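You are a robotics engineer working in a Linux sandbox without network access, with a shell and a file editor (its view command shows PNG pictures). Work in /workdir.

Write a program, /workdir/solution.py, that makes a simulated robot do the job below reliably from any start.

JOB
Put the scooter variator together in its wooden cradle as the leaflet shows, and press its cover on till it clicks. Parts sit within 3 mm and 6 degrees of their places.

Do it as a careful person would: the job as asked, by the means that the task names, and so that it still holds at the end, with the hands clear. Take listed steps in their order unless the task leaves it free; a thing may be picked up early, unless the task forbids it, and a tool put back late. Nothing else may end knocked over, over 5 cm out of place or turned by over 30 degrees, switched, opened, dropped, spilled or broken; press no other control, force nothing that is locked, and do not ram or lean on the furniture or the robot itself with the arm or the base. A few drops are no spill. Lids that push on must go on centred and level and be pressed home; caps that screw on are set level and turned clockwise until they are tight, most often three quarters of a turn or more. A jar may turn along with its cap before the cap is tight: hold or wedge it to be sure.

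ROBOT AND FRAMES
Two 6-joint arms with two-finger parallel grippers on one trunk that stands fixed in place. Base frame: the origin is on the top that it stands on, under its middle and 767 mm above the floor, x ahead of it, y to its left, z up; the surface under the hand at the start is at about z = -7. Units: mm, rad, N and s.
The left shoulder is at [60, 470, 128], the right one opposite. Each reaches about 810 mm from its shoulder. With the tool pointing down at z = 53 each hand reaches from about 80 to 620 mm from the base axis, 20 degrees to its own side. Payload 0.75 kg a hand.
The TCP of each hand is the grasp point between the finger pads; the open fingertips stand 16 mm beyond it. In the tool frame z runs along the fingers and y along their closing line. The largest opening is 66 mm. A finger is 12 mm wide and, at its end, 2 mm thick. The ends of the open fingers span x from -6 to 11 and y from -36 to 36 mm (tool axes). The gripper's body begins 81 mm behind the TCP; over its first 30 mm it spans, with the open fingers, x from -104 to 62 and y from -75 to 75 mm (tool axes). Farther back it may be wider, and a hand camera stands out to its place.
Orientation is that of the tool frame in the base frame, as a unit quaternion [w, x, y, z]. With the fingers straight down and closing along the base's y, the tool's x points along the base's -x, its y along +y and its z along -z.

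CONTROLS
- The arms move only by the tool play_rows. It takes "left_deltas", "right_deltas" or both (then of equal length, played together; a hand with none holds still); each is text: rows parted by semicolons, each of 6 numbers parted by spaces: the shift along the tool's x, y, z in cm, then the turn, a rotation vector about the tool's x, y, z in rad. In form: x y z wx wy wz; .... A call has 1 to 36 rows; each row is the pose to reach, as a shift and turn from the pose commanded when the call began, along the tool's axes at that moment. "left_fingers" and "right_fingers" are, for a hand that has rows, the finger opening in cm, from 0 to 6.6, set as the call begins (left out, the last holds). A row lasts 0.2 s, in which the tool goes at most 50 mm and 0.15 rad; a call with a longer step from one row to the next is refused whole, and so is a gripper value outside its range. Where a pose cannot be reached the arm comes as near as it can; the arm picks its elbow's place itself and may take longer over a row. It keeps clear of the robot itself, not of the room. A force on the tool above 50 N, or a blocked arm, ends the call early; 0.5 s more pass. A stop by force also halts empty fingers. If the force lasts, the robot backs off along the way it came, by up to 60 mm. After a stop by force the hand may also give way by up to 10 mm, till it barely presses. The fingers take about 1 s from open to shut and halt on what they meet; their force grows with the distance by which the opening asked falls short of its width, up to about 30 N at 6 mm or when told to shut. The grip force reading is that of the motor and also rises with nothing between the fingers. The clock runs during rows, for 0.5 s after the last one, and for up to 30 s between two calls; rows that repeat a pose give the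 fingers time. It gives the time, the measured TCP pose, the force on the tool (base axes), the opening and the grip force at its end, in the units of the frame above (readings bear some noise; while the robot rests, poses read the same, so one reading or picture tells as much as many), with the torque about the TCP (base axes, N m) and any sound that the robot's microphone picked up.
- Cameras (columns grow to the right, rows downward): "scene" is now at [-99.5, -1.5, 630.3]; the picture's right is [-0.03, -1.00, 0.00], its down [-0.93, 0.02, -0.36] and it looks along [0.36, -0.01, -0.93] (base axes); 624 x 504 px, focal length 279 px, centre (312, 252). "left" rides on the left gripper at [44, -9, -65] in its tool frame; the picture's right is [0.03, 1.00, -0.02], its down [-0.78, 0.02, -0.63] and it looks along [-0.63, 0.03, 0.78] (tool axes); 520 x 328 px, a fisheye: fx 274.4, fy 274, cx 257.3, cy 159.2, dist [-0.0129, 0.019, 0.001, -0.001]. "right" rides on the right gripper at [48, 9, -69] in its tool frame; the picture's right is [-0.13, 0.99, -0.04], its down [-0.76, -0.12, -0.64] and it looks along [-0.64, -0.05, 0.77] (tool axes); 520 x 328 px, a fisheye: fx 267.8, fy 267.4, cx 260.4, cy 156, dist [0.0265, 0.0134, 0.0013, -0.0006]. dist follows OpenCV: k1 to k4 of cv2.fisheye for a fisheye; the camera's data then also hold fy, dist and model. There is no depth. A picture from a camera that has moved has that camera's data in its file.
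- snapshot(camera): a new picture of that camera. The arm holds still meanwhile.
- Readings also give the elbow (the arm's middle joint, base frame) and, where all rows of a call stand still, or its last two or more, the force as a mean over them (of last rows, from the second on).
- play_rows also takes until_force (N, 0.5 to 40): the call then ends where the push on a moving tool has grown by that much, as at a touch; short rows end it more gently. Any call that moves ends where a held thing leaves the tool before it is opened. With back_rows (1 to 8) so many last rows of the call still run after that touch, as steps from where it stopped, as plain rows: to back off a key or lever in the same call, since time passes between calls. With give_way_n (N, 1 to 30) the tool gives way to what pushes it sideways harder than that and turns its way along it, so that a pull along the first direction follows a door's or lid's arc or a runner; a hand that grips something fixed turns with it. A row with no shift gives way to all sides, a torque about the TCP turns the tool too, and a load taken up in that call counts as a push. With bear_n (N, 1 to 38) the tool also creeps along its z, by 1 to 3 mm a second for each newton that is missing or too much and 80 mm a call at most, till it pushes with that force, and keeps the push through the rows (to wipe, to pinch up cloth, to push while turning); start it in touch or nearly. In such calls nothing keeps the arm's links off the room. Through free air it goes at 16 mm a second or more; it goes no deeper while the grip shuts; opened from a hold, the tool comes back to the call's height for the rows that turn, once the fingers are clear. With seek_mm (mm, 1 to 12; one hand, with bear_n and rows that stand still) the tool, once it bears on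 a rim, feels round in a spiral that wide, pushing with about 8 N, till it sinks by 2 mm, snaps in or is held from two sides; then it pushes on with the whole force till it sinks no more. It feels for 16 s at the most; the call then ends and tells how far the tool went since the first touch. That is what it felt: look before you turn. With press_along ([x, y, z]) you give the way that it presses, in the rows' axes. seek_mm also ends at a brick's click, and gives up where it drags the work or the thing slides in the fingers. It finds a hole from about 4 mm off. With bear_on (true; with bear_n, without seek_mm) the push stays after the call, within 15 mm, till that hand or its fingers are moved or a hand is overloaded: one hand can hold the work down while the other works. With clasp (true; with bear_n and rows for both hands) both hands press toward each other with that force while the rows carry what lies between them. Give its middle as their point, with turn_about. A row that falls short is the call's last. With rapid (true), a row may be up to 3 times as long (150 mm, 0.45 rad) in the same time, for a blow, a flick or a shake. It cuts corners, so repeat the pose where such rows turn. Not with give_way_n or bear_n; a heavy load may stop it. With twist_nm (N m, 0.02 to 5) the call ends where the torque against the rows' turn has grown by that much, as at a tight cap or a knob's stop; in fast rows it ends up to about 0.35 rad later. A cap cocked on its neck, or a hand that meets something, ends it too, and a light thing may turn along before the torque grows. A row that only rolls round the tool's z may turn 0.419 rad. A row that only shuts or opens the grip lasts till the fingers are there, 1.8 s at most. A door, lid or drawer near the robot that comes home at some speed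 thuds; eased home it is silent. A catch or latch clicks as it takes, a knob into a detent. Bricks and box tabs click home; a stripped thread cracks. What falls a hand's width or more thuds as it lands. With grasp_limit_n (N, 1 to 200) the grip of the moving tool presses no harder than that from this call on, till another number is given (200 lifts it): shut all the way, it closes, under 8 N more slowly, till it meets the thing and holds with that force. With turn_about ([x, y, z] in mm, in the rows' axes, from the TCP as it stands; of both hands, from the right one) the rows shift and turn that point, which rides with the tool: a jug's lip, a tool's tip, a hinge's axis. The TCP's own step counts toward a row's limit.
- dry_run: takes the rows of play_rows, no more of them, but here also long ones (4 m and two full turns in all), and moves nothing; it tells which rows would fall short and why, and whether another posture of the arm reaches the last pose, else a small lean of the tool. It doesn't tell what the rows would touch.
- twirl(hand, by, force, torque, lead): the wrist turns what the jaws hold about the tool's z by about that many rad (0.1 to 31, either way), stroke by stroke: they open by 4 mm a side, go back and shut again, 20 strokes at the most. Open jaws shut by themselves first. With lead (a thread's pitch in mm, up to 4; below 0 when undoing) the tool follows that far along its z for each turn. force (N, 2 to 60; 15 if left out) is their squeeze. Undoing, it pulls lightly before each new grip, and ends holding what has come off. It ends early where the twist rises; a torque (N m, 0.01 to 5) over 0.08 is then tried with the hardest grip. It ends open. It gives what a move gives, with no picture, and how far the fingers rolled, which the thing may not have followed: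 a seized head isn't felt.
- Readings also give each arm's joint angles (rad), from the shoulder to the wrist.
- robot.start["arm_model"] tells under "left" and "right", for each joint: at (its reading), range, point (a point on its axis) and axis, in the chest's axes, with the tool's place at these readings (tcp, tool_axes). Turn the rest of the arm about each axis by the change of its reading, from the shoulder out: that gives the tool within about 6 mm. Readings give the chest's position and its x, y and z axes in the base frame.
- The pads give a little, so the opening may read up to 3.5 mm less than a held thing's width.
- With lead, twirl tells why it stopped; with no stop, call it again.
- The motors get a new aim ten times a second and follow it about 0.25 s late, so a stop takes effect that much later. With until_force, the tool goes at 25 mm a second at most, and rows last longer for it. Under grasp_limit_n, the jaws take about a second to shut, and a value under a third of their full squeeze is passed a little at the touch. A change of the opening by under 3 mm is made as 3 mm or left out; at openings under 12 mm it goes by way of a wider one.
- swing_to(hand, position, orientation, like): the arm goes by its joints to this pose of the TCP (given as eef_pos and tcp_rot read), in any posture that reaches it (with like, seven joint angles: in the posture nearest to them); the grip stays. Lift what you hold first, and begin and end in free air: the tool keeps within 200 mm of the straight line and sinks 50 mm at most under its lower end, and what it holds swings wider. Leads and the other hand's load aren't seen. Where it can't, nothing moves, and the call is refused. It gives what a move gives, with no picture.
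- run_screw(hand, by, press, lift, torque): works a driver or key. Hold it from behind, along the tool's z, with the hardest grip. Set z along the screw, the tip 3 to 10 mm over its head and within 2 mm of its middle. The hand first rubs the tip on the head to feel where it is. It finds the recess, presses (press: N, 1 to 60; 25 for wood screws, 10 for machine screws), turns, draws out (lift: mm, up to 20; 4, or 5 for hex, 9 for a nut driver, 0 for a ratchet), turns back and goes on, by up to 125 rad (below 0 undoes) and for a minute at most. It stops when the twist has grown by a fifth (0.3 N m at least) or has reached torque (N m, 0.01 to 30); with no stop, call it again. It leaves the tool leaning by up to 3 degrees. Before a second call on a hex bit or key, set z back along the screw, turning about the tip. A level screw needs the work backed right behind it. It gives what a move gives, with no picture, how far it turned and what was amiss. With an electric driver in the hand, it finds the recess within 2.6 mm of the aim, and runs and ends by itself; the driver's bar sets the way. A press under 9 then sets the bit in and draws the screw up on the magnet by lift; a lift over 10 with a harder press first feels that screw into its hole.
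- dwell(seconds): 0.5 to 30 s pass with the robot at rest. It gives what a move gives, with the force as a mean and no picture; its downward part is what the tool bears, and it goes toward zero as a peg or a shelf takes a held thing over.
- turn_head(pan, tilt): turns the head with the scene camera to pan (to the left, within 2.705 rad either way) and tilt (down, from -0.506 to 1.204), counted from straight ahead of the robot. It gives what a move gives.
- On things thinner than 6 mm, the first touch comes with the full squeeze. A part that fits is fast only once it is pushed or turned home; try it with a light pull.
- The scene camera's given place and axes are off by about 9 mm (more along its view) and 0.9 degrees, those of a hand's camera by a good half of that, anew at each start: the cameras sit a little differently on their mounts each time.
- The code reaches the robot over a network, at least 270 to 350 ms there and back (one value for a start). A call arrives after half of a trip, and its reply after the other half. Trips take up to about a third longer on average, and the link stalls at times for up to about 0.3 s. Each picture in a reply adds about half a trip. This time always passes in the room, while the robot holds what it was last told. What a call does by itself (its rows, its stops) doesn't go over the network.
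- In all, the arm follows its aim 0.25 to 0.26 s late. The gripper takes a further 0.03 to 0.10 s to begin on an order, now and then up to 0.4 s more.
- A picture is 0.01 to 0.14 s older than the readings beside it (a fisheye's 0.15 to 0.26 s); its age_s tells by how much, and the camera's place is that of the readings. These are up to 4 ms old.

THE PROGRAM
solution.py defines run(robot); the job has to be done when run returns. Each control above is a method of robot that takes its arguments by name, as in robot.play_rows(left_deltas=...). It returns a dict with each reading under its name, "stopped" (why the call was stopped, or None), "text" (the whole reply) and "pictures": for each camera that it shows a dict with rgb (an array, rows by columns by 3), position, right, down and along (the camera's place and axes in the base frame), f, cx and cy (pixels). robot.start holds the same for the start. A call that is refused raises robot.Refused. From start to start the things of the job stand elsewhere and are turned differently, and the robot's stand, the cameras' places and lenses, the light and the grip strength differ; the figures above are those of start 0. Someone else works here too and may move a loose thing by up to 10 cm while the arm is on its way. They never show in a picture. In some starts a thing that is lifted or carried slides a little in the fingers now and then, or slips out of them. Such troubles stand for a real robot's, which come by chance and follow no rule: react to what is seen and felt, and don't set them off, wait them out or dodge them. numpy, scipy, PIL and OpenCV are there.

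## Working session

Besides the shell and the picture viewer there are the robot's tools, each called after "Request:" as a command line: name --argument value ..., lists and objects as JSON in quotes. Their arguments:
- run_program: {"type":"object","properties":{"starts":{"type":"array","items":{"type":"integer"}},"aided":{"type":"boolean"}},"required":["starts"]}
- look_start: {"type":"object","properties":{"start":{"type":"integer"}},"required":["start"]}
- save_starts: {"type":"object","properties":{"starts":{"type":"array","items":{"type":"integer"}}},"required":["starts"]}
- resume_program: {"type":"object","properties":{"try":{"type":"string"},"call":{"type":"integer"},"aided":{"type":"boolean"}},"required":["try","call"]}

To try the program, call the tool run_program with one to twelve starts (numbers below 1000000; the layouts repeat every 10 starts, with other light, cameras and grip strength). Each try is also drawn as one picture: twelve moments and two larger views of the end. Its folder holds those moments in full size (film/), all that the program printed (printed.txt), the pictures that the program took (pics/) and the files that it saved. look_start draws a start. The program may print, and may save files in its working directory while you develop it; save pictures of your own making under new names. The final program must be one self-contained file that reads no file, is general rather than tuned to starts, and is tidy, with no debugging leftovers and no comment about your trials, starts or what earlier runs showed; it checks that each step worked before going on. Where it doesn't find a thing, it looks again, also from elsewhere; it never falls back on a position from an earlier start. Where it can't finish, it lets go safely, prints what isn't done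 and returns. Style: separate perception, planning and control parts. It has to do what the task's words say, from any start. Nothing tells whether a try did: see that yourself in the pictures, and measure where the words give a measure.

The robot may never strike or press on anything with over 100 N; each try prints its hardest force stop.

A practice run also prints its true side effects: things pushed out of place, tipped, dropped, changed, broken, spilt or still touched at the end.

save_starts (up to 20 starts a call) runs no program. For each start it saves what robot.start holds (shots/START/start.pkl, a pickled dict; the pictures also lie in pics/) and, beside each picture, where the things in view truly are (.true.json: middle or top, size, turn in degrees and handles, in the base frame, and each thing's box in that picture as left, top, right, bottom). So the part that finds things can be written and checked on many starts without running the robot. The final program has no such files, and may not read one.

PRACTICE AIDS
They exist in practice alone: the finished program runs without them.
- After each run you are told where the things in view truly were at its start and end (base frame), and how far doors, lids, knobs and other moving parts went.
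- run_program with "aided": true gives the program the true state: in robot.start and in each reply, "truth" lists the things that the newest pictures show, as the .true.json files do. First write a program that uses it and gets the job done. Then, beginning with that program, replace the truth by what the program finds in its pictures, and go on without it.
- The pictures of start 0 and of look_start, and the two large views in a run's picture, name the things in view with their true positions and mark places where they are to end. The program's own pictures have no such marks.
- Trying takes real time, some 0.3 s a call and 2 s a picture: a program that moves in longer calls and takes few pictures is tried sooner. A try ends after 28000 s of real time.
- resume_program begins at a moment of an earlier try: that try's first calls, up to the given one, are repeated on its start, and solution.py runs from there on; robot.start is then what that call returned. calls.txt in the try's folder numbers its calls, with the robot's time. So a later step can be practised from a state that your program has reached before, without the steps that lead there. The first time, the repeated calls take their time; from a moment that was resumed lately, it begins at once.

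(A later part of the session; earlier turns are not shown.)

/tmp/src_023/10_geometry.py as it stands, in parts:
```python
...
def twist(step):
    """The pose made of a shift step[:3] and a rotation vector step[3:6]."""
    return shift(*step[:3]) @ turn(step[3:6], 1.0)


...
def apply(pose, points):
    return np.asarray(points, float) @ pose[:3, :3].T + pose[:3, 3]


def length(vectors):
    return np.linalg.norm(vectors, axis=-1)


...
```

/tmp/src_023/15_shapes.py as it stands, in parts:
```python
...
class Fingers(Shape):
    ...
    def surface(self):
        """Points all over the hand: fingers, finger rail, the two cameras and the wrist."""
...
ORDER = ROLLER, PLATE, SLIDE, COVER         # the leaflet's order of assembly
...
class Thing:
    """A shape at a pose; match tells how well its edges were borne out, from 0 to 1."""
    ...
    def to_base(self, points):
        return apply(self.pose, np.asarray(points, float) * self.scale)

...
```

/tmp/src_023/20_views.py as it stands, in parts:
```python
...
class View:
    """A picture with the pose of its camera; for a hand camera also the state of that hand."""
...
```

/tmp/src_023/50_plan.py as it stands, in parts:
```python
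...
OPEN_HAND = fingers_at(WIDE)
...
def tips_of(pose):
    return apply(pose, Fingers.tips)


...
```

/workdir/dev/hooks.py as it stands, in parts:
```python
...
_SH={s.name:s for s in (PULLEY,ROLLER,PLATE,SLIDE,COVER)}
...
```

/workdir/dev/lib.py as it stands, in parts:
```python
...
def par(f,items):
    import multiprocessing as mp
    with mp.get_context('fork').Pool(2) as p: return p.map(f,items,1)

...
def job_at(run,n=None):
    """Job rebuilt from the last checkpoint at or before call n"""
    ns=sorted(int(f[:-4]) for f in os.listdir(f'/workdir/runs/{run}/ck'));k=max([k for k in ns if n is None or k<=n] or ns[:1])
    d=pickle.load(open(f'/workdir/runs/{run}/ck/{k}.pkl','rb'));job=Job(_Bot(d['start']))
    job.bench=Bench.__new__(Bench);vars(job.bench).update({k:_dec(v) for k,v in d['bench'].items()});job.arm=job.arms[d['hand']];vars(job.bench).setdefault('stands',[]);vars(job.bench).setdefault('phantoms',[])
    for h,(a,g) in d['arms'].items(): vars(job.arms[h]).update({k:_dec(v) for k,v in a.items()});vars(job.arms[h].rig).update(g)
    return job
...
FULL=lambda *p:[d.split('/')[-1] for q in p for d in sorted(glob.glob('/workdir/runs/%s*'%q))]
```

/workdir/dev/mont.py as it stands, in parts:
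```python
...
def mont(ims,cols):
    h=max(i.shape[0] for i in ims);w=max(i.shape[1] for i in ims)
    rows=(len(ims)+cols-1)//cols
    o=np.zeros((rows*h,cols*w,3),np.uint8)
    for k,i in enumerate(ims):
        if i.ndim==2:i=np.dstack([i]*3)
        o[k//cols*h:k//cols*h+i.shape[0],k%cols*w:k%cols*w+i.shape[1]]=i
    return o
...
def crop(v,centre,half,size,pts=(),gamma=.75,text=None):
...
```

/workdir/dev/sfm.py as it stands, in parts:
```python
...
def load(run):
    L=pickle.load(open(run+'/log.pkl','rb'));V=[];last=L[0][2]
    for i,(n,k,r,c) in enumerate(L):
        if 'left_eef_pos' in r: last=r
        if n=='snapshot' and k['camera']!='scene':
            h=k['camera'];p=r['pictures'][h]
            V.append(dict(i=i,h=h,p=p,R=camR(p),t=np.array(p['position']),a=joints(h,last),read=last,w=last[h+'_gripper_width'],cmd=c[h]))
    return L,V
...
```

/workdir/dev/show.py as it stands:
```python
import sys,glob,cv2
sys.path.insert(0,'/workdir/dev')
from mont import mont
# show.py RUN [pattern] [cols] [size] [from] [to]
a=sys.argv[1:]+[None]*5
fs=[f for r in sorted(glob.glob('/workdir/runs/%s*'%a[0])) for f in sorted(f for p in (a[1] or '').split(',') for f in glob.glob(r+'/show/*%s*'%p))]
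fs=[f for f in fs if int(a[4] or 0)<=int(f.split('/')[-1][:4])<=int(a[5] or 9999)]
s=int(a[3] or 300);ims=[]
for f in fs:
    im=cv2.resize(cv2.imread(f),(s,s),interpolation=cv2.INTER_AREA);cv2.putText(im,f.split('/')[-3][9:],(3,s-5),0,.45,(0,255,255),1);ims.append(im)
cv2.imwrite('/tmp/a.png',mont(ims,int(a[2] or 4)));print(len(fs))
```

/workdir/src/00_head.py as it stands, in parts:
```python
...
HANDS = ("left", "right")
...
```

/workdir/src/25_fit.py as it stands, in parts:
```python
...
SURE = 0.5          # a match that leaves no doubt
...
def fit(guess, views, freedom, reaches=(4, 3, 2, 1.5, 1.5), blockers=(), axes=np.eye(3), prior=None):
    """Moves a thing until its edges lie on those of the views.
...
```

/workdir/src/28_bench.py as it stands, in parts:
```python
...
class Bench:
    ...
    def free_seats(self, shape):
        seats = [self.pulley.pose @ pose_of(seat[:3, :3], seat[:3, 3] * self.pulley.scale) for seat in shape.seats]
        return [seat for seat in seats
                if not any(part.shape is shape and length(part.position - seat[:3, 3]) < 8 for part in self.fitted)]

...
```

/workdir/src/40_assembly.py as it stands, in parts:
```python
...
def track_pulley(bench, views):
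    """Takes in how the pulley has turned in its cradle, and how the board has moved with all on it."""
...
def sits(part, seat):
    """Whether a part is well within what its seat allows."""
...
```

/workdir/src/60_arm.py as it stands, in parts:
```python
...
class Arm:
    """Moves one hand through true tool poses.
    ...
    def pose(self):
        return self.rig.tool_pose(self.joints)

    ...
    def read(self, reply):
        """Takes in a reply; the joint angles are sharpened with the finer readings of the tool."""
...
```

Request:
run_program --starts '[81,82,83,84,85,86,88,90]' --aided true

```text
start 81: the program ran to its end; ended at 874 s after 395 calls; force stops 0; side effects: none; picture: runs/035_start81/film.png
truly, at the start (base frame, mm): yellow roller middle [209.0, 223.0, 19.0], turned -156.0 degrees; yellow roller middle [194.0, 185.0, 19.0], turned -173.0 degrees; yellow roller middle [220.0, 129.0, 19.0], turned -7.0 degrees; yellow roller middle [245.0, 239.0, 19.0], turned 10.0 degrees; yellow roller middle [155.0, 271.0, 19.0], turned 171.0 degrees; yellow roller middle [277.0, 136.0, 19.0], turned 173.0 degrees; ramp plate middle [238.0, -76.0, 25.0], turned -49.0 degrees; slide piece middle [155.0, -25.0, 5.0], turned 58.0 degrees; slide piece middle [158.0, 144.0, 17.0], turned -56.0 degrees; slide piece middle [272.0, 185.0, 17.0], turned 29.0 degrees; variator cover middle [332.0, -135.0, 24.0], turned 160.0 degrees; variator leaflet middle [490.0, 48.0, 136.0], turned -83.0 degrees; variator pulley middle [270.0, 32.0, 31.0], turned -83.0 degrees; blue parts board middle [270.0, 32.0, 11.0], turned -83.0 degrees; rag middle [294.0, -404.0, 17.0], its own corners [[288.0, -393.0, 9.0], [322.0, -415.0, 0.0], [451.0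, -370.0, 0.0], [222.0, -331.0, 5.0]], 45% lying open
truly, at the end (base frame, mm): yellow roller middle [266.0, 57.0, 32.0], turned 96.0 degrees; yellow roller middle [194.0, 185.0, 19.0], turned -173.0 degrees; yellow roller middle [220.0, 129.0, 19.0], turned -7.0 degrees; yellow roller middle [294.0, 20.0, 36.0], turned 96.0 degrees; yellow roller middle [155.0, 271.0, 19.0], turned 171.0 degrees; yellow roller middle [250.0, 17.0, 32.0], turned 36.0 degrees; ramp plate middle [238.0, -76.0, 25.0], turned -49.0 degrees; slide piece middle [155.0, -25.0, 5.0], turned 58.0 degrees; slide piece middle [158.0, 144.0, 17.0], turned -56.0 degrees; slide piece middle [272.0, 185.0, 17.0], turned 29.0 degrees; variator cover middle [332.0, -135.0, 24.0], turned 160.0 degrees; rag middle [294.0, -404.0, 17.0], its own corners [[288.0, -393.0, 9.0], [322.0, -415.0, 0.0], [451.0, -370.0, 0.0], [222.0, -331.0, 5.0]], 45% lying open
Stopped, as no hand can take hold of a roller. Not done: fit 4 x roller, fit 1 x ramp plate, fit 3 x slide piece, fit 1 x cover, press the cover on.

start 82: the program ran to its end; ended at 1304 s after 736 calls; force stops 0; side effects: none; picture: runs/035_start82/film.png
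truly, at the start (base frame, mm): yellow roller middle [183.0, 130.0, 11.0], turned -169.0 degrees; yellow roller middle [160.0, 15.0, 11.0], turned -84.0 degrees; yellow roller middle [311.0, -87.0, 11.0], turned 121.0 degrees; yellow roller middle [204.0, 224.0, 11.0], turned -8.0 degrees; yellow roller middle [208.0, 172.0, 11.0], turned 177.0 degrees; yellow roller middle [263.0, 127.0, 11.0], turned 109.0 degrees; ramp plate middle [224.0, -83.0, 17.0], turned -139.0 degrees; slide piece middle [177.0, 177.0, 9.0], turned -178.0 degrees; slide piece middle [147.0, 229.0, 9.0], turned -51.0 degrees; slide piece middle [115.0, 174.0, -2.0], turned 29.0 degrees; variator cover middle [300.0, -172.0, 16.0], turned 74.0 degrees; variator leaflet middle [473.0, 36.0, 128.0], turned -84.0 degrees; variator pulley middle [253.0, 22.0, 23.0], turned -84.0 degrees; blue parts board middle [253.0, 22.0, 3.0], turned -84.0 degrees; rag middle [274.0, -414.0, 9.0], its own corners [[267.0, -403.0, 0.0], [301.0, -426.0, -9.0], [431.0, -382.0, -8.0], [202.0, -341.0, -4.0]], 45% lying open; cylinder head middle [689.0, 225.0, 44.0], turned -59.0 degrees
truly, at the end (base frame, mm): ramp plate middle [252.0, 22.0, 39.0], turned -84.0 degrees; slide piece middle [267.0, 57.0, 37.0], turned 66.0 degrees; slide piece middle [274.0, -8.0, 36.0], turned -54.0 degrees; slide piece middle [215.0, 18.0, 37.0], turned -174.0 degrees; variator cover middle [252.0, 22.0, 43.0], turned -176.0 degrees; rag middle [274.0, -414.0, 9.0], its own corners [[267.0, -403.0, 0.0], [301.0, -426.0, -9.0], [431.0, -382.0, -8.0], [202.0, -341.0, -4.0]], 45% lying open
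The variator is together, and its cover has clicked.

start 83: the program ran to its end; ended at 1375 s after 780 calls; force stops 0; side effects: none; picture: runs/035_start83/film.png
truly, at the start (base frame, mm): yellow roller middle [188.0, 245.0, 19.0], turned -160.0 degrees; yellow roller middle [197.0, 193.0, 19.0], turned 176.0 degrees; yellow roller middle [238.0, 145.0, 19.0], turned -2.0 degrees; yellow roller middle [272.0, 247.0, 19.0], turned -180.0 degrees; yellow roller middle [275.0, 197.0, 19.0], turned 0.0 degrees; yellow roller middle [298.0, 148.0, 19.0], turned -163.0 degrees; ramp plate middle [242.0, -90.0, 26.0], turned 9.0 degrees; slide piece middle [123.0, 298.0, 5.0], turned 45.0 degrees; slide piece middle [194.0, 316.0, 5.0], turned -167.0 degrees; slide piece middle [403.0, 329.0, 4.0], turned -94.0 degrees; variator cover middle [365.0, -163.0, 25.0], turned 93.0 degrees; rag middle [288.0, -408.0, 16.0], its own corners [[283.0, -397.0, 7.0], [316.0, -422.0, -2.0], [447.0, -383.0, -1.0], [220.0, -332.0, 3.0]], 45% lying open; drive plate middle [669.0, -286.0, 15.0], turned -65.0 degrees; variator pulley middle [287.0, 28.0, 32.0], turned -86.0 degrees; variator leaflet middle [507.0, 33.0, 132.0], turned -86.0 degrees; blue parts board middle [287.0, 28.0, 11.0], turned -86.0 degrees
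truly, at the end (base frame, mm): ramp plate middle [287.0, 29.0, 48.0], turned 34.0 degrees; slide piece middle [304.0, 64.0, 46.0], turned 65.0 degrees; slide piece middle [309.0, -3.0, 45.0], turned -55.0 degrees; slide piece middle [248.0, 26.0, 46.0], turned -176.0 degrees; variator cover middle [287.0, 29.0, 52.0], turned 142.0 degrees; rag middle [288.0, -408.0, 16.0], its own corners [[283.0, -397.0, 7.0], [316.0, -422.0, -2.0], [447.0, -383.0, -1.0], [220.0, -332.0, 3.0]], 45% lying open
The variator is together, and its cover has clicked.

start 84: the program ran to its end; ended at 4912 s after 2078 calls; force stops 0; side effects: none; picture: runs/035_start84/film.png
truly, at the start (base frame, mm): yellow roller middle [227.0, 199.0, 12.0], turned 96.0 degrees; yellow roller middle [190.0, 187.0, 12.0], turned -168.0 degrees; yellow roller middle [174.0, 144.0, 12.0], turned -174.0 degrees; yellow roller middle [223.0, 237.0, 12.0], turned 7.0 degrees; yellow roller middle [323.0, 178.0, 12.0], turned -124.0 degrees; yellow roller middle [232.0, 150.0, 12.0], turned -171.0 degrees; ramp plate middle [208.0, -80.0, 19.0], turned 60.0 degrees; slide piece middle [75.0, 215.0, -2.0], turned 12.0 degrees; slide piece middle [164.0, 241.0, 11.0], turned 97.0 degrees; slide piece middle [130.0, 182.0, 11.0], turned 174.0 degrees; variator cover middle [325.0, -142.0, 18.0], turned -65.0 degrees; variator pulley middle [245.0, 34.0, 25.0], turned -84.0 degrees; blue parts board middle [245.0, 34.0, 4.0], turned -84.0 degrees; variator leaflet middle [477.0, 38.0, 122.0], turned -84.0 degrees; rag middle [265.0, -401.0, 10.0], its own corners [[259.0, -391.0, 1.0], [292.0, -414.0, -8.0], [422.0, -370.0, -7.0], [193.0, -328.0, -3.0]], 45% lying open
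truly, at the end (base frame, mm): ramp plate middle [245.0, 35.0, 41.0], turned 38.0 degrees; slide piece middle [269.0, 5.0, 38.0], turned -53.0 degrees; slide piece middle [207.0, 30.0, 38.0], turned -173.0 degrees; slide piece middle [246.0, 64.0, 44.0], turned -153.0 degrees; variator cover middle [325.0, -143.0, 18.0], turned -65.0 degrees; rag middle [262.0, -376.0, 4.0], its own corners [[255.0, -365.0, -1.0], [305.0, -407.0, -8.0], [431.0, -372.0, -8.0], [177.0, -314.0, -2.0]], 49% lying open; drive plate middle [607.0, -275.0, 9.0], turned -50.0 degrees
Stopped, as a slide piece was not found or would not stay in its seat. Not done: fit 1 x slide piece, fit 1 x cover, press the cover on.

start 85: the program ran to its end; ended at 1645 s after 830 calls; force stops 0; side effects: none; picture: runs/035_start85/film.png
truly, at the start (base frame, mm): yellow roller middle [203.0, 114.0, 14.0], turned 73.0 degrees; yellow roller middle [230.0, 217.0, 14.0], turned 1.0 degrees; yellow roller middle [231.0, 168.0, 14.0], turned 1.0 degrees; yellow roller middle [290.0, 169.0, 14.0], turned -89.0 degrees; yellow roller middle [229.0, 266.0, 14.0], turned -1.0 degrees; yellow roller middle [202.0, 44.0, 14.0], turned -103.0 degrees; ramp plate middle [249.0, -98.0, 21.0], turned 78.0 degrees; slide piece middle [289.0, 218.0, 12.0], turned 109.0 degrees; slide piece middle [378.0, 256.0, 12.0], turned 131.0 degrees; slide piece middle [288.0, 258.0, 12.0], turned -99.0 degrees; variator cover middle [355.0, -159.0, 20.0], turned -80.0 degrees; variator pulley middle [292.0, 52.0, 27.0], turned -89.0 degrees; variator leaflet middle [527.0, 49.0, 116.0], turned -87.0 degrees; blue parts board middle [292.0, 52.0, 6.0], turned -89.0 degrees; rag middle [275.0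, -384.0, 12.0], its own corners [[270.0, -373.0, 3.0], [302.0, -399.0, -6.0], [435.0, -366.0, -5.0], [210.0, -305.0, -1.0]], 45% lying open; drive plate middle [693.0, -256.0, 12.0], turned 124.0 degrees
truly, at the end (base frame, mm): ramp plate middle [290.0, 53.0, 43.0], turned 152.0 degrees; variator cover middle [290.0, 52.0, 46.0], turned 176.0 degrees; rag middle [276.0, -384.0, 10.0], its own corners [[270.0, -373.0, 3.0], [302.0, -399.0, -6.0], [435.0, -364.0, -5.0], [210.0, -305.0, -1.0]], 45% lying open
The variator is together, and its cover has clicked.

start 86: the program ran to its end; ended at 860 s after 448 calls; force stops 0; side effects: none; picture: runs/035_start86/film.png
truly, at the start (base frame, mm): yellow roller middle [167.0, 275.0, 16.0], turned -140.0 degrees; yellow roller middle [234.0, 255.0, 16.0], turned -8.0 degrees; yellow roller middle [219.0, 207.0, 16.0], turned -85.0 degrees; yellow roller middle [269.0, 296.0, 16.0], turned 175.0 degrees; yellow roller middle [293.0, 255.0, 16.0], turned -169.0 degrees; yellow roller middle [235.0, 341.0, 16.0], turned -68.0 degrees; ramp plate middle [263.0, -31.0, 23.0], turned -21.0 degrees; slide piece middle [277.0, 213.0, 14.0], turned 174.0 degrees; slide piece middle [211.0, 304.0, 14.0], turned 174.0 degrees; slide piece middle [370.0, 8.0, 14.0], turned -23.0 degrees; variator cover middle [365.0, -69.0, 22.0], turned 85.0 degrees; rag middle [297.0, -339.0, 14.0], its own corners [[291.0, -329.0, 5.0], [325.0, -352.0, -4.0], [455.0, -311.0, -3.0], [227.0, -264.0, 1.0]], 45% lying open; variator pulley middle [287.0, 97.0, 29.0], turned -85.0 degrees; blue parts board middle [287.0, 97.0, 8.0], turned -85.0 degrees; variator leaflet middle [512.0, 96.0, 125.0], turned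 -85.0 degrees; drive plate middle [669.0, -198.0, 14.0], turned -77.0 degrees
truly, at the end (base frame, mm): yellow roller middle [264.0, 108.0, 34.0], turned 138.0 degrees; yellow roller middle [307.0, 112.0, 30.0], turned 36.0 degrees; yellow roller middle [219.0, 207.0, 16.0], turned -85.0 degrees; yellow roller middle [266.0, 82.0, 30.0], turned -145.0 degrees; yellow roller middle [309.0, 87.0, 29.0], turned -24.0 degrees; yellow roller middle [290.0, 73.0, 30.0], turned -84.0 degrees; ramp plate middle [263.0, -31.0, 23.0], turned -21.0 degrees; slide piece middle [277.0, 213.0, 14.0], turned 174.0 degrees; slide piece middle [211.0, 304.0, 14.0], turned 174.0 degrees; slide piece middle [370.0, 8.0, 14.0], turned -23.0 degrees; variator cover middle [365.0, -69.0, 22.0], turned 85.0 degrees; rag middle [297.0, -339.0, 14.0], its own corners [[291.0, -329.0, 5.0], [325.0, -352.0, -4.0], [455.0, -311.0, -3.0], [227.0, -264.0, 1.0]], 45% lying open; variator pulley middle [287.0, 97.0, 29.0], turned -84.0 degrees; blue parts board middle [287.0, 97.0, 8.0], turned -85.0 degrees; variator leaflet middle [512.0, 96.0, 125.0], turned -85.0 degrees
Stopped, as no hand can take hold of a roller. Not done: fit 2 x roller, fit 1 x ramp plate, fit 3 x slide piece, fit 1 x cover, press the cover on.

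start 88: the program ran to its end; ended at 867 s after 436 calls; force stops 0; side effects: none; picture: runs/035_start88/film.png
truly, at the start (base frame, mm): yellow roller middle [149.0, 246.0, 14.0], turned -137.0 degrees; yellow roller middle [184.0, 202.0, 14.0], turned -83.0 degrees; yellow roller middle [189.0, 155.0, 14.0], turned -173.0 degrees; yellow roller middle [212.0, 267.0, 14.0], turned 172.0 degrees; yellow roller middle [221.0, 204.0, 14.0], turned 175.0 degrees; yellow roller middle [247.0, 161.0, 14.0], turned 11.0 degrees; ramp plate middle [225.0, -71.0, 21.0], turned -100.0 degrees; slide piece middle [178.0, 271.0, 12.0], turned 179.0 degrees; slide piece middle [256.0, 334.0, 1.0], turned -105.0 degrees; slide piece middle [349.0, 41.0, 12.0], turned 105.0 degrees; variator cover middle [342.0, -157.0, 20.0], turned 9.0 degrees; variator pulley middle [260.0, 46.0, 27.0], turned -83.0 degrees; blue parts board middle [260.0, 46.0, 6.0], turned -83.0 degrees; variator leaflet middle [487.0, 53.0, 117.0], turned -84.0 degrees; rag middle [283.0, -389.0, 12.0], its own corners [[277.0, -379.0, 3.0], [311.0, -401.0, -6.0], [440.0, -356.0, -5.0], [211.0, -316.0, -1.0]], 45% lying open
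truly, at the end (base frame, mm): yellow roller middle [240.0, 32.0, 28.0], turned -144.0 degrees; yellow roller middle [184.0, 202.0, 14.0], turned -83.0 degrees; yellow roller middle [283.0, 35.0, 32.0], turned 130.0 degrees; yellow roller middle [263.0, 22.0, 27.0], turned -83.0 degrees; yellow roller middle [279.0, 62.0, 28.0], turned 37.0 degrees; yellow roller middle [303.0, 119.0, 14.0], turned -28.0 degrees; ramp plate middle [225.0, -71.0, 21.0], turned -100.0 degrees; slide piece middle [178.0, 271.0, 12.0], turned 179.0 degrees; slide piece middle [256.0, 334.0, 1.0], turned -105.0 degrees; slide piece middle [349.0, 41.0, 12.0], turned 105.0 degrees; variator cover middle [342.0, -157.0, 20.0], turned 9.0 degrees; rag middle [283.0, -389.0, 12.0], its own corners [[277.0, -379.0, 3.0], [311.0, -401.0, -6.0], [440.0, -356.0, -5.0], [211.0, -316.0, -1.0]], 45% lying open; drive plate middle [647.0, -282.0, 12.0], turned -69.0 degrees
Stopped, as no hand can take hold of a roller. Not done: fit 3 x roller, fit 1 x ramp plate, fit 3 x slide piece, fit 1 x cover, press the cover on.

start 90: the program ran to its end; ended at 3370 s after 1486 calls; force stops 0; side effects: none; picture: runs/035_start90/film.png
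truly, at the start (base frame, mm): yellow roller middle [248.0, 234.0, 13.0], turned 179.0 degrees; yellow roller middle [248.0, 169.0, 13.0], turned 179.0 degrees; yellow roller middle [247.0, 139.0, 13.0], turned 179.0 degrees; yellow roller middle [288.0, 228.0, 13.0], turned 176.0 degrees; yellow roller middle [377.0, 274.0, 13.0], turned 153.0 degrees; yellow roller middle [304.0, 138.0, 13.0], turned -1.0 degrees; ramp plate middle [251.0, -104.0, 20.0], turned 58.0 degrees; slide piece middle [168.0, 67.0, -1.0], turned -27.0 degrees; slide piece middle [329.0, 175.0, 11.0], turned -12.0 degrees; slide piece middle [154.0, 99.0, -1.0], turned -29.0 degrees; variator cover middle [334.0, -180.0, 19.0], turned -83.0 degrees; variator pulley middle [302.0, 24.0, 25.0], turned -91.0 degrees; variator leaflet middle [523.0, 10.0, 131.0], turned -91.0 degrees; blue parts board middle [302.0, 24.0, 5.0], turned -91.0 degrees; rag middle [268.0, -411.0, 11.0], its own corners [[264.0, -400.0, 3.0], [294.0, -427.0, -7.0], [428.0, -399.0, -6.0], [206.0, -329.0, -1.0]], 45% lying open
truly, at the end (base frame, mm): yellow roller middle [325.0, 37.0, 27.0], turned 30.0 degrees; yellow roller middle [281.0, 13.0, 26.0], turned -153.0 degrees; yellow roller middle [303.0, 49.0, 27.0], turned -91.0 degrees; yellow roller middle [323.0, 11.0, 26.0], turned -29.0 degrees; yellow roller middle [282.0, 37.0, 27.0], turned -32.0 degrees; ramp plate middle [273.0, -34.0, 33.0], turned 132.0 degrees; slide piece middle [168.0, 67.0, -1.0], turned -27.0 degrees; slide piece middle [329.0, 175.0, 11.0], turned -12.0 degrees; slide piece middle [154.0, 99.0, -1.0], turned -29.0 degrees; variator cover middle [334.0, -180.0, 19.0], turned -83.0 degrees; rag middle [276.0, -380.0, 9.0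], its own corners [[265.0, -366.0, 1.0], [318.0, -405.0, -7.0], [441.0, -376.0, -7.0], [187.0, -322.0, 1.0]], 47% lying open
Stopped, as a ramp plate was not found or would not stay in its seat. Not done: fit 1 x ramp plate, fit 3 x slide piece, fit 1 x cover, press the cover on.
```

```bash
cd /workdir; for s in 81 82 83 84 85 86 88 90; do echo "== $s"; grep -h "injected drop\|SETB\|stray\|False\|looked" runs/035_start$s/log.txt | grep -v "SETBACK injected" | cut -c1-120 | awk '{k=$0;gsub(/[-0-9. ]+/,"",k);if(c[k]++<3||k~/inject/)print}'; done
```

```text
== 81
[143 294] !! injected drop roller [294.18  23.37  82.52]
[153 312]     stray
[153 312]     seen r 27.11 a -92.2 z -4.41 yaw 89.8 tilt -44.2 0.68 False
[153 312] SETBACK no hand can take hold of a roller
[160 328]     stray
[160 328]     seen r 27.04 a -92.4 z -4.40 yaw 88.6 tilt -43.0 0.68 False
[160 328] SETBACK no hand can take hold of a roller
[166 344]     stray
[166 344]     seen r 26.98 a -92.3 z -4.69 yaw 88.4 tilt -46.0 0.69 False
[166 344] SETBACK no hand can take hold of a roller
== 82
[78 167] !! injected drop roller [256.5   -1.95  57.68]
[101 210] !! injected drop roller [249.22  92.64  73.51]
[116 238]   looked round; missing 0
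[316 567] !! injected drop ramp plate [228.82 -68.91  66.88]
[332 594]   looked round; missing 0
[386 685] !! injected drop slide piece [179.82 179.83  29.7 ]
[402 723]   looked round; missing 0
[419 752] !! injected drop slide piece [161.91 189.22  36.11]
[655 1179] !! injected drop cover [ 301.26 -172.12   15.31]
== 83
[144 263] !! injected drop roller [199.75 191.98  33.41]
[160 294]   looked round; missing 0
[272 466] !! injected drop roller [194.33 142.57  36.59]
[288 500]   looked round; missing 0
[370 638] !! injected drop ramp plate [287.27  27.42  75.2 ]
[399 696] !! injected drop slide piece [347.13 264.24 120.26]
[414 734]   looked round; missing 0
[430 763] !! injected drop slide piece [197.57 313.46  26.14]
[646 1143] SETBACK the slide piece is no longer where it was
== 84
[175 322] !! injected drop roller [220.24 236.16  33.47]
[191 354]   looked round; missing 0
[234 424] !! injected drop roller [258.66  54.72  72.84]
[244 440]     stray
[244 440]     seen r 21.49 a -22.8 z 7.89 yaw -267.1 tilt -10.5 0.75 False
[244 440]     stray
[244 440]     seen r 24.51 a -28.8 z -9.15 yaw -30.0 tilt 6.7 0.52 False
[415 726] !! injected drop slide piece [243.92  82.94  65.87]
[431 767]   looked round; missing 1
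[448 809] !! injected drop slide piece [210.27 186.15 120.15]
[463 850]   looked round; missing 2
== 85
[144 275] !! injected drop roller [287.19 107.66  75.67]
[159 304]   looked round; missing 1
[204 373] !! injected drop roller [230.79 167.41  34.99]
[220 405]   looked round; missing 1
[222 409] SETBACK the roller is no longer where it was
[236 439]   looked round; missing 1
[557 1058] !! injected drop slide piece [308.03  17.71  70.42]
[656 1306]     seen r 38.68 a -119.8 z 4.19 yaw -121.8 tilt 4.7 0.44 False
[656 1306]     stray
[656 1306]     seen r 41.85 a -152.7 z -11.70 yaw 28.8 tilt 81.7 0.73 False
[656 1306] SETBACK no hand can take hold of a slide piece
[675 1366] SETBACK the slide piece is not where it was expected
[682 1384]     seen r 36.11 a -121.5 z 7.48 yaw -125.7 tilt 1.5 0.57 False
[743 1498] !! injected drop cover [ 351.77 -158.54   64.45]
== 86
[212 368] !! injected drop roller [254.85 119.02  60.81]
[222 383]     stray
[222 383]     seen r 24.60 a 87.9 z -5.03 yaw -91.7 tilt -47.2 0.78 False
[222 383] SETBACK no hand can take hold of a roller
[229 397]     stray
[229 397]     seen r 24.65 a 87.7 z -5.04 yaw -91.2 tilt -47.0 0.80 False
[229 397] SETBACK no hand can take hold of a roller
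[235 412]     stray
[235 412]     seen r 24.56 a 88.1 z -5.05 yaw -93.1 tilt -49.2 0.77 False
[235 412] SETBACK no hand can take hold of a roller
== 88
[177 325] !! injected drop roller [273.13  95.92  77.09]
[192 356]   looked round; missing 0
[203 377] !! injected drop roller [282.92  49.79  60.64]
[213 395]     stray
[213 395]     seen r 26.01 a -93.8 z -4.74 yaw 89.5 tilt -40.1 0.71 False
[213 395] SETBACK no hand can take hold of a roller
[219 408]     stray
[219 408]     seen r 25.91 a -94.2 z -5.32 yaw -269.9 tilt -37.2 0.72 False
[219 408] SETBACK no hand can take hold of a roller
[226 424]     stray
[226 424]     seen r 26.03 a -93.7 z -4.61 yaw 89.3 tilt -40.6 0.71 False
[226 424] SETBACK no hand can take hold of a roller
== 90
[111 222] !! injected drop roller [305.62 119.54  75.38]
[120 237]     stray
[120 237]     seen r 72.55 a 46.2 z -10.65 yaw -260.2 tilt 13.6 0.52 False
[132 261] !! injected drop roller [320.08  38.36  71.88]
[251 448] SETBACK the fingers missed the roller
[265 477]   looked round; missing 0
[318 575] !! injected drop ramp plate [286.08  -8.06  67.91]
[333 603]   looked round; missing 1
```

```bash
cd /workdir && cat >> dev/lib.py <<'E'
def stream(run):
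    f=open(f'/workdir/runs/{run}/log.pkl','rb');i=0
    while 1:
        try: x=pickle.load(f)
        except Exception: return
        yield (i,*x);i+=1
def views_at(run,ns,job=None,n0=0):
    """{call: (view, truth)} for the given snapshot calls"""
    job=job or job_at(run);arms={h:Arm(job.robot,h) for h in HANDS};out={};last=None
    for i,name,k,r in stream(run):
        if i+n0>max(ns): break
        if isinstance(r,str): continue
        if name!='snapshot': last=r
        elif i+n0 in ns and (h:=k['camera']) in HANDS:
            arms[h].read(last);out[i+n0]=(View(r['pictures'][h],job.arms[h].rig,arms[h].joints,arms[h].opening),r.get('truth'))
    return out
E
cat > /tmp/t4.py <<'E'
from lib import *
for run in ('035_start84','035_start90'):
    last=None;t=0;o=[]
    for i,name,k,r in stream(run):
        if isinstance(r,str): continue
        t=r.get('time_s',t)
        for x in r.get('truth') or []:
            if x['name']=='rag' and (last is None or length(np.subtract(x['centre'],last))>2.5): last=x['centre'];o.append('%d %.0fs %s'%(i,t,last))
    print(run,o)
V=views_at('035_start84',range(417,426));j=job_at('035_start84',431);ims=[crop(v,j.bench.pulley.position,60,380) for v,_ in V.values()]
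V=views_at('035_start85',range(650,657));j=job_at('035_start85',656);ims+=[crop(v,j.bench.pulley.position,60,380) for v,_ in V.values()];print([(t['name'],t['centre']) for t in list(V.values())[-1][1] if 'slide' in t['name'] or 'pulley' in t['name']])
V=views_at('035_start90',range(320,328));j=job_at('035_start90',333);ims+=[crop(v,j.bench.pulley.position,90,380) for v,_ in V.values()]
cv2.imwrite('/tmp/a.png',mont(ims,3))
E
dev/py /tmp/t4.py
```

```text
035_start84 ['0 0s [265.0, -401.0, 10.0]', '539 1044s [263.0, -400.0, 6.0]', '541 1050s [262.0, -378.0, 5.0]']
035_start90 ['0 0s [268.0, -411.0, 11.0]', '394 747s [280.0, -401.0, 10.0]', '396 752s [277.0, -401.0, 10.0]', '559 1150s [275.0, -381.0, 9.0]']
[('slide piece', [309.0, 22.0, 46.0]), ('slide piece', [308.0, 86.0, 40.0]), ('slide piece', [252.0, 51.0, 40.0]), ('variator pulley', [290.0, 52.0, 27.0])]
```

View /tmp/a.png

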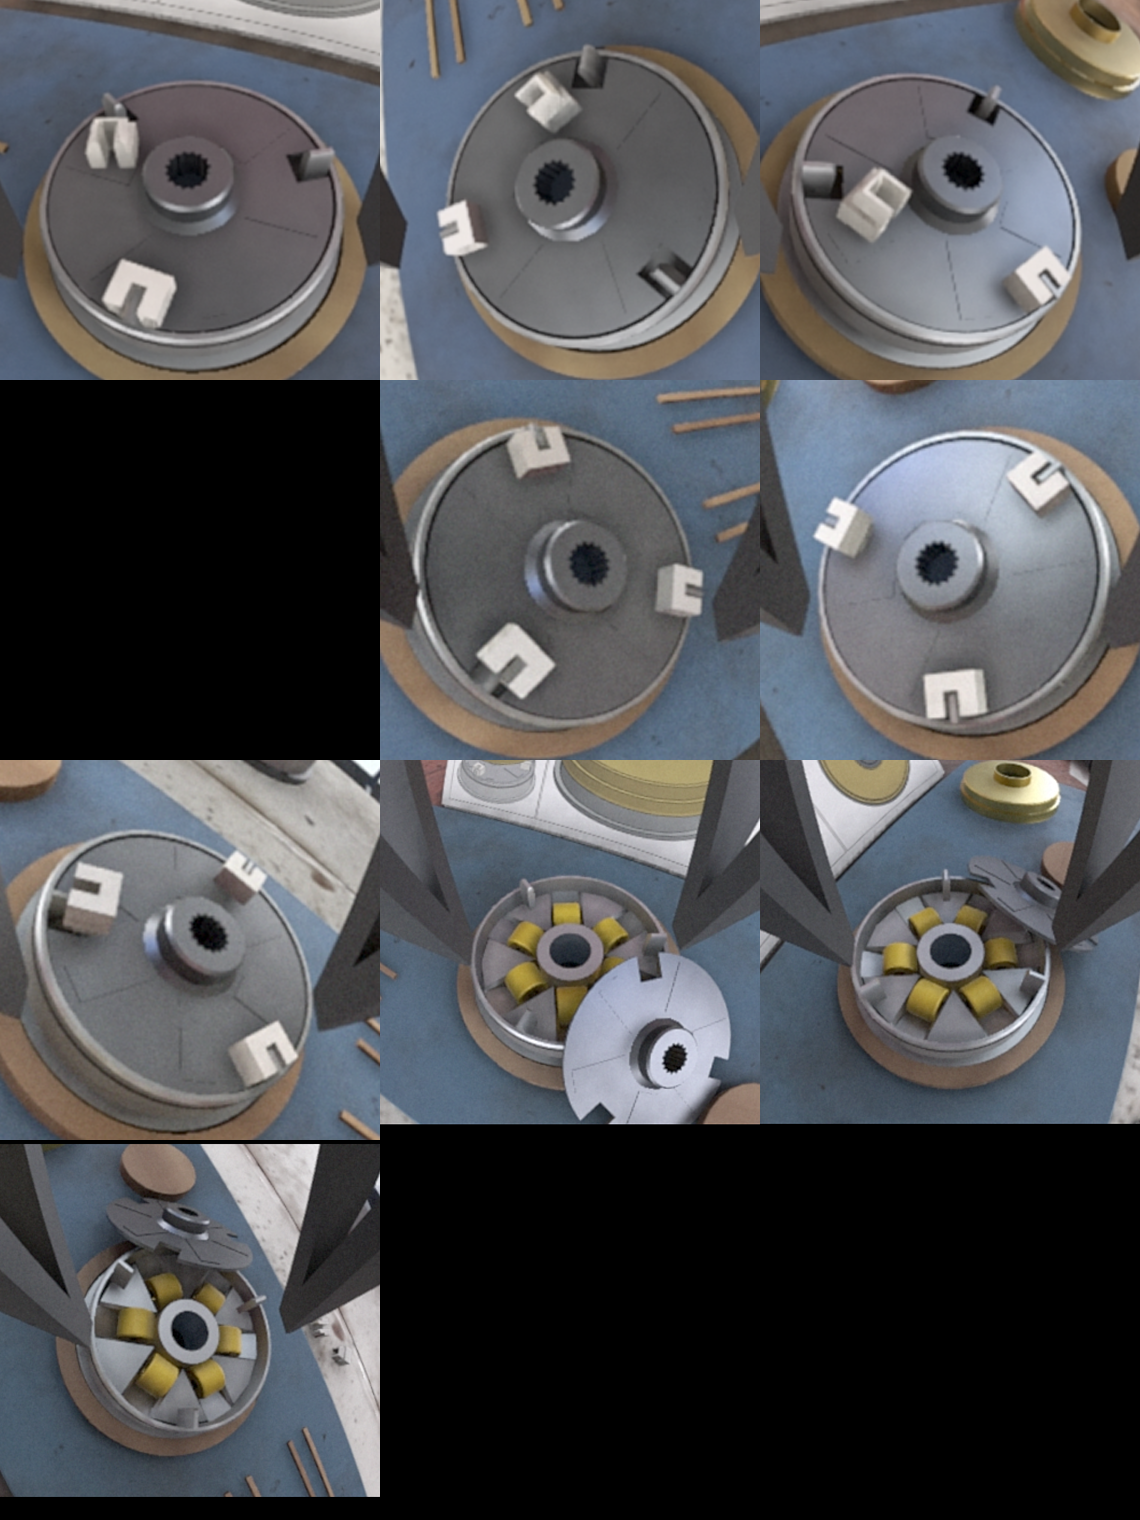

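```bash
cd /workdir && cat > /tmp/t5.py <<'E'
from lib import *
for run,lo,hi in (('035_start84',533,543),('035_start90',388,398)):
  job=job_at(run,lo);a=job.arms['right'];b=job.bench;print('table',b.table)
  for i,name,k,r in stream(run):
    if i>hi: break
    if i>=lo and name=='play_rows' and 'right_deltas' in k:
        P=[a.pose@twist(np.array(row.split(),float)*(10,10,10,1,1,1)) for row in k['right_deltas'].split(';')]
        low=[apply(p,OPEN_HAND.surface) for p in P];j=np.argmin([l[:,2].min() for l in low]);m=low[j][:,2].argmin()
        print(i,len(P),'from',tips_of(P[0]),'to',tips_of(P[-1]),'lowest',low[j][m],OPEN_HAND.surface[m],'tz',P[j][:3,2],r['right_elbow'],r['right_joint angles'],r['time_s'])
    if name!='snapshot' and i>=lo-3: a.read(r)
    if i>=lo and name=='snapshot': print('   ',i,[x['centre'] for x in r['truth'] if x['name']=='rag'])
E
dev/py /tmp/t5.py | sed 's/  */ /g'
```

```text
table -8.167332144798506
533 7 from [ 19.34 -270.96 60.53] to [ 68.32 -295.23 34.04] lowest [ 40.99 -278.08 19.39] [ 8.5 -34.8 16. ] tz [ 0.19 -0.44 -0.88] [54.1, -420.9, 430.1] [1.702, -0.033, 0.0, 2.353, -0.122, 1.321, -2.426] 1029.6
 534 [[265.0, -401.0, 9.0]]
535 11 from [ 66.52 -292. 37.47] to [ 289.39 -261.41 30.1 ] lowest [ 268.65 -235.7 17.23] [ -2. -34.8 16. ] tz [ 0.19 -0.31 -0.93] [113.2, -397.0, 420.1] [0.944, 0.103, 0.0, 2.166, -0.387, 1.101, -2.44] 1034.3
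 536 [[265.0, -401.0, 9.0]]
537 12 from [ 286.29 -281.77 28.87] to [ 294.74 -323.32 34.53] lowest [ 274.45 -251.26 15.28] [ 8.5 -34.8 16. ] tz [ 0.19 -0.34 -0.92] [90.9, -451.0, 432.2] [0.559, -0.077, 0.0, 2.3, 0.021, 0.935, -2.009] 1038.0
 538 [[265.0, -401.0, 9.0]]
539 23 from [ 291.46 -322.94 32.94] to [ 236.57 -322.72 30.74] lowest [ 241.89 -354.94 16.94] [ -2. -34.8 16. ] tz [-0.01 0.39 -0.92] [30.8, -480.0, 432.0] [0.332, -0.295, 0.0, 2.608, 0.578, 0.782, -0.016] 1044.0
 540 [[263.0, -400.0, 6.0]]
541 15 from [ 234.23 -319.97 29.52] to [199.52 8.05 55.85] lowest [ 240. -352.3 16.16] [ -2. -34.8 16. ] tz [-0.01 0.38 -0.92] [144.1, -311.1, 375.0] [1.087, 0.433, 0.0, 1.522, 0.414, 1.021, 0.428] 1049.5
 542 [[262.0, -378.0, 5.0]]
543 13 from [220.89 5.87 64.38] to [212.33 48.5 66.68] lowest [241.66 -19.52 50.95] [ -2. -34.8 16. ] tz [-0.2 0.33 -0.92] [135.0, -235.0, 309.0] [1.26, 0.742, 0.0, 0.916, 0.021, 1.503, 1.831] 1053.5
table -7.050343202324382
 388 [[268.0, -411.0, 11.0]]
 390 [[268.0, -411.0, 11.0]]
392 10 from [ 288.61 -469.84 170.5 ] to [ 219.37 -335.05 28.58] lowest [ 241.7 -362.57 27.97] [ -2. -34.8 16. ] tz [-0.02 0.01 -1. ] [42.1, -483.9, 433.0] [0.67, -0.271, 0.0, 2.494, 0.0, 0.92, 0.134] 743.2
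 393 [[268.0, -411.0, 12.0]]
394 12 from [ 227.14 -336.26 37.57] to [ 266.26 -349.34 34.73] lowest [ 298.62 -354.59 21.29] [ 8.5 -34.8 16. ] tz [-0.38 0.01 -0.92] [135.0, -438.0, 423.1] [0.401, 0.073, 0.0, 2.19, 0.164, 1.25, -1.265] 747.0
 395 [[280.0, -401.0, 10.0]]
396 15 from [ 260.4 -350.91 31.79] to [ 267.35 -310. 31.97] lowest [ 274.72 -283.26 14.24] [ 8.5 -34.8 16. ] tz [-0.06 -0.38 -0.92] [117.0, -403.1, 421.0] [0.866, 0.096, 0.0, 2.159, -0.274, 1.206, -2.154] 751.5
 397 [[277.0, -401.0, 10.0]]
398 22 from [ 270.92 -308.54 30.95] to [ 287.92 -125.97 122.6 ] lowest [ 265.98 -276.24 17.21] [ -2. -34.8 16. ] tz [-0. -0.39 -0.92] [142.0, -359.9, 402.1] [0.932, 0.267, 0.0, 1.532, 0.126, 1.419, -0.904] 759.0
```

```bash
cd /workdir; awk -F'[][ ]' '$2>=620 && $2<=730' runs/035_start85/log.txt| cut -c1-150 | grep -v "creep \[.* [1-9][0-9]\.[0-9 ]*\] sink\|True$"; python3 dev/show.py 035_start85 "" 4 300 620 700
```

```text
[637 1256]   examined [ -5.79 216.03   8.39] [-0.    0.04  1.  ] 0.20
[643 1270]   examined [102.3  260.83   9.5 ] [ 0.04 -1.   -0.01] 0.22
[650 1293]   examined [-135.67 -389.03   -3.18] [0.01 0.   1.  ] 0.10
[656 1306]   track [-0.21  0.21 -0.18  0.13  0.05  0.01] 0.69
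[656 1306]     seen r 38.68 a -119.8 z 4.19 yaw -121.8 tilt 4.7 0.44 False
[656 1306]     stray
[656 1306]     seen r 41.85 a -152.7 z -11.70 yaw 28.8 tilt 81.7 0.73 False
[656 1306]   review 9 truth (r35.5 a0 z10 y-5 t8) (r38.5 a120 z4 y120 t0) (r38.0 a-120 z4 y-121 t0) pyaw -88.0
[656 1306] CHECKPOINT
[656 1306] SETBACK no hand can take hold of a slide piece
[663 1329]   track [ 0.16  0.02  0.11 -0.03 -0.02 -0.01] 0.69
[663 1329]   review 9 truth (r35.5 a0 z10 y-5 t8) (r38.5 a120 z4 y120 t0) (r38.0 a-120 z4 y-121 t0) pyaw -88.0
[669 1351]    cand slide piece [214.47  66.16  17.99] 1 0.44
[669 1351]   looked round; missing 0
[669 1351] CHECKPOINT
[675 1366]   examined [-63.31   0.22   6.01] [-1. -0. -0.] 0.07
[675 1366] SETBACK the slide piece is not where it was expected
[682 1384]   track [ 0.08  0.19  0.21 -0.12  0.04  1.81] 0.69
[682 1384]     seen r 36.11 a -121.5 z 7.48 yaw -125.7 tilt 1.5 0.57 False
[682 1384]   review 9 truth (r35.5 a0 z10 y-5 t8) (r38.5 a120 z4 y120 t0) (r38.0 a-120 z4 y-121 t0) pyaw -88.0
[682 1384] CHECKPOINT
[682 1384] insert slide piece [ 17.75 -31.68  39.55] left yaw -63 pitch 0 room 0.59 -> yaw -57 pitch -1 room 0.60 w 15.1/24.1
[689 1406]   track [ 0.4  -0.36  0.13 -0.15  0.1  -2.  ] 0.72
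[691 1413]   hover [-0.66  0.76  0.1   0.02  0.02 -0.72] 0.78
[695 1418]       creep [-0.21  0.33  6.14] sink 3.9 [-0.9, 1.2, 1.8]
[696 1419]       creep [-0.22  0.36  3.1 ] sink 3.3 [1.0, -1.3, 2.3]
[697 1420]       creep [0.34 0.43 0.44] sink 3.1 [0.9, -1.7, 2.8]
[698 1421]   grip -1.2 [ 0.01  0.46  1.39 -0.19 -0.01 -0.  ]
[701 1425]   held [-0.11  0.15  0.16] [-0.61  8.33 -0.47] 0.68 pulley [0.52 0.42] 0.41 0.82
[711 1437]       creep [ 0.57 -0.34  8.57] sink 3.2 [-0.5, -1.5, 2.6]
[712 1438]       creep [ 0.15 -0.31  5.2 ] sink 3.2 [0.3, -0.9, 3.9]
[713 1439]       creep [0.56 0.13 2.86] sink 3.1 [0.4, -1.9, 3.6]
[714 1440]       creep [0.27 0.25 1.25] sink 1.7 [0.0, -2.0, 2.4]
[715 1441]       creep [ 0.28  0.14 -0.48] sink 1.1 [0.4, -1.8, 3.0]
[715 1441]   down left -0.5 r 37.49 a -118.4 z 2.94 yaw -119.8 tilt 1.2
[724 1456]   track [ 0.04 -0.15 -0.37  0.05 -0.08  0.34] 0.84
[724 1456]   review 10 truth (r37.7 a0 z4 y-1 t0) (r39.4 a121 z4 y120 t0) (r39.0 a-121 z4 y-120 t0) pyaw -88.0
[724 1456] CHECKPOINT
[724 1456] CHECKPOINT
[724 1456] insert cover [  55.32 -205.52    0.87] right yaw -224 pitch -16 room 0.83 -> yaw 61 pitch -16 room 0.60 w 37.1/46.1
8
```

View /tmp/a.png

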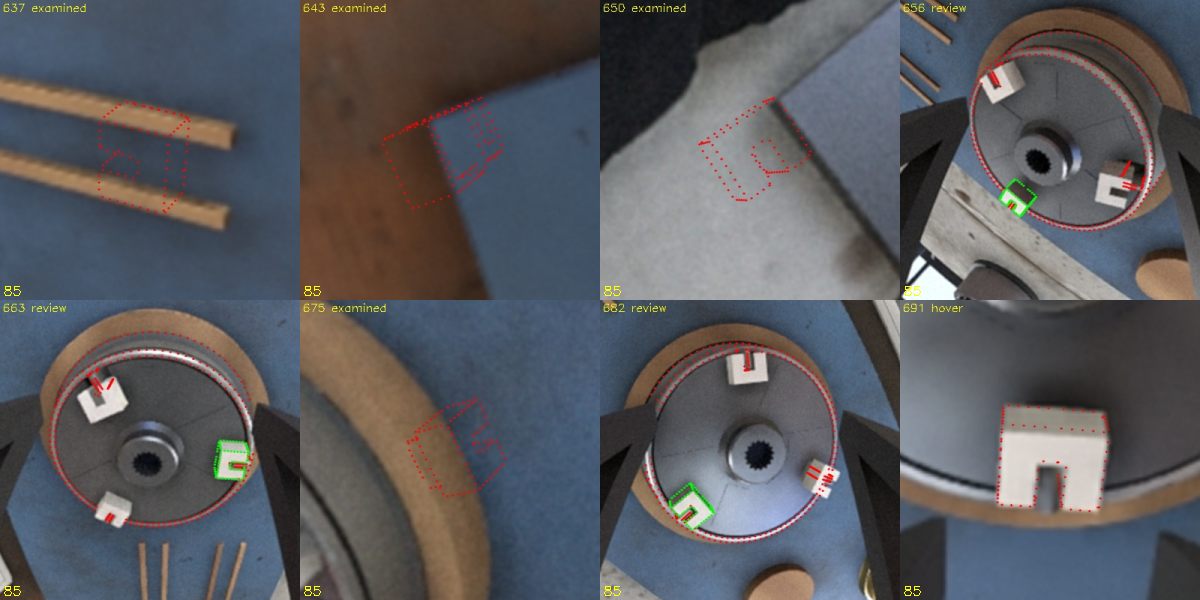

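```bash
cd /workdir && cat > dev/mkstray.py <<'E'
from lib import *
import re
# collects reviews in which a part of the present shape is missing or stray -> /tmp/strays.pkl
def f(run):
    L=open(f'runs/{run}/log.txt').read();ns=[int(m) for m in re.findall(r'\[(\d+) \d+\]   review',L)];out=[];seen={}
    V=views_at(run,{k for n in ns for k in range(n-7,n+1)})
    for n in ns:
        vs=[V[k] for k in range(n-7,n+1) if k in V][-3:];job=job_at(run,n-1);b=job.bench
        shape=next((s for s in ORDER if b.free_seats(s)),None)
        if shape is None: continue
        T={tuple(t['centre']):t for v,tr in vs for t in tr or [] if 'centre' in t};P=[t for t in T.values() if 'pulley' in t['name']]
        if not P: continue
        views=[v for v,_ in vs]
        try: track_pulley(b,views)
        except Setback: continue
        off=b.pulley.to_base((0,0,-9.5))-P[0]['centre']
        b.fitted=[p for p in b.fitted if p.shape is not shape];b.loose=[p for p in b.loose if length((p.position-b.pulley.position)[:2])>62];under=[b.pulley,*b.fitted]
        for seat in b.free_seats(shape):
            p=fit(Thing(shape,seat,b.pulley.scale),views,(1.5,1.5,1,.02,.02,.06),blockers=under)
            if p.match>SURE and sits(p,seat): b.fitted.append(p)
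        C=[np.array(c)+off for c,t in T.items() if shape.name in t['name']]
        S=[c for c in C if length((c-b.pulley.position)[:2])<62+shape.girth and all(length(c-p.position)>(4 if shape.count>1 else 16) for p in b.parts if p.shape is shape)]
        key=(shape.name,tuple(np.round(S[0]/6)) if S else None);seen[key]=seen.get(key,0)+1
        if (S and seen[key]<=4) or (not S and seen[key]==2 and run[-1] in '1358'):
            out.append((run,n,shape.name,S[:1],[(v.picture,v.rig.hand,v.joints,v.opening) for v in views],[[(p.shape.name,p.pose,p.scale) for p in l] for l in ([b.pulley],b.fitted,b.loose)]))
    return out
R=sum(par(f,FULL('035','019_start49',*sys.argv[1:])),[]);pickle.dump(R,open('/workdir/runs/strays.pkl','wb'))
print([(r[0][-2:],r[1],r[2][:3],len(r[3])) for r in R])
E
dev/py dev/mkstray.py; cat >> dev/lib.py <<'E'
def stray_case(c):
    run,n,name,S,V,parts=c;job=job_at(run,n-1);b=job.bench
    (b.pulley,),b.fitted,b.loose=[[Thing(_SH[a],p,s) for a,p,s in l] for l in parts]
    return job,b,_SH[name],S,[View(p,job.arms[h].rig,j,o) for p,h,j,o in V]
E
```

```text
multiprocessing.pool.RemoteTraceback: 
"""
Traceback (most recent call last):
  File "/workdir/dev/mkstray.py", line 6, in f
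    V=views_at(run,{k for n in ns for k in range(n-7,n+1)})
  File "/workdir/dev/lib.py", line 96, in views_at
    if i+n0>max(ns): break
            ~~~^^^^
ValueError: max() iterable argument is empty
"""

The above exception was the direct cause of the following exception:

Traceback (most recent call last):
  File "/workdir/dev/mkstray.py", line 27, in <module>
    R=sum(par(f,FULL('035','019_start49',*sys.argv[1:])),[]);pickle.dump(R,open('/workdir/runs/strays.pkl','wb'))
          ~~~^^^^^^^^^^^^^^^^^^^^^^^^^^^^^^^^^^^^^^^^^^^
  File "/workdir/dev/lib.py", line 31, in par
    with mp.get_context('fork').Pool(2) as p: return p.map(f,items,1)
                                                     ~~~~~^^^^^^^^^^^
ValueError: max() iterable argument is empty
```

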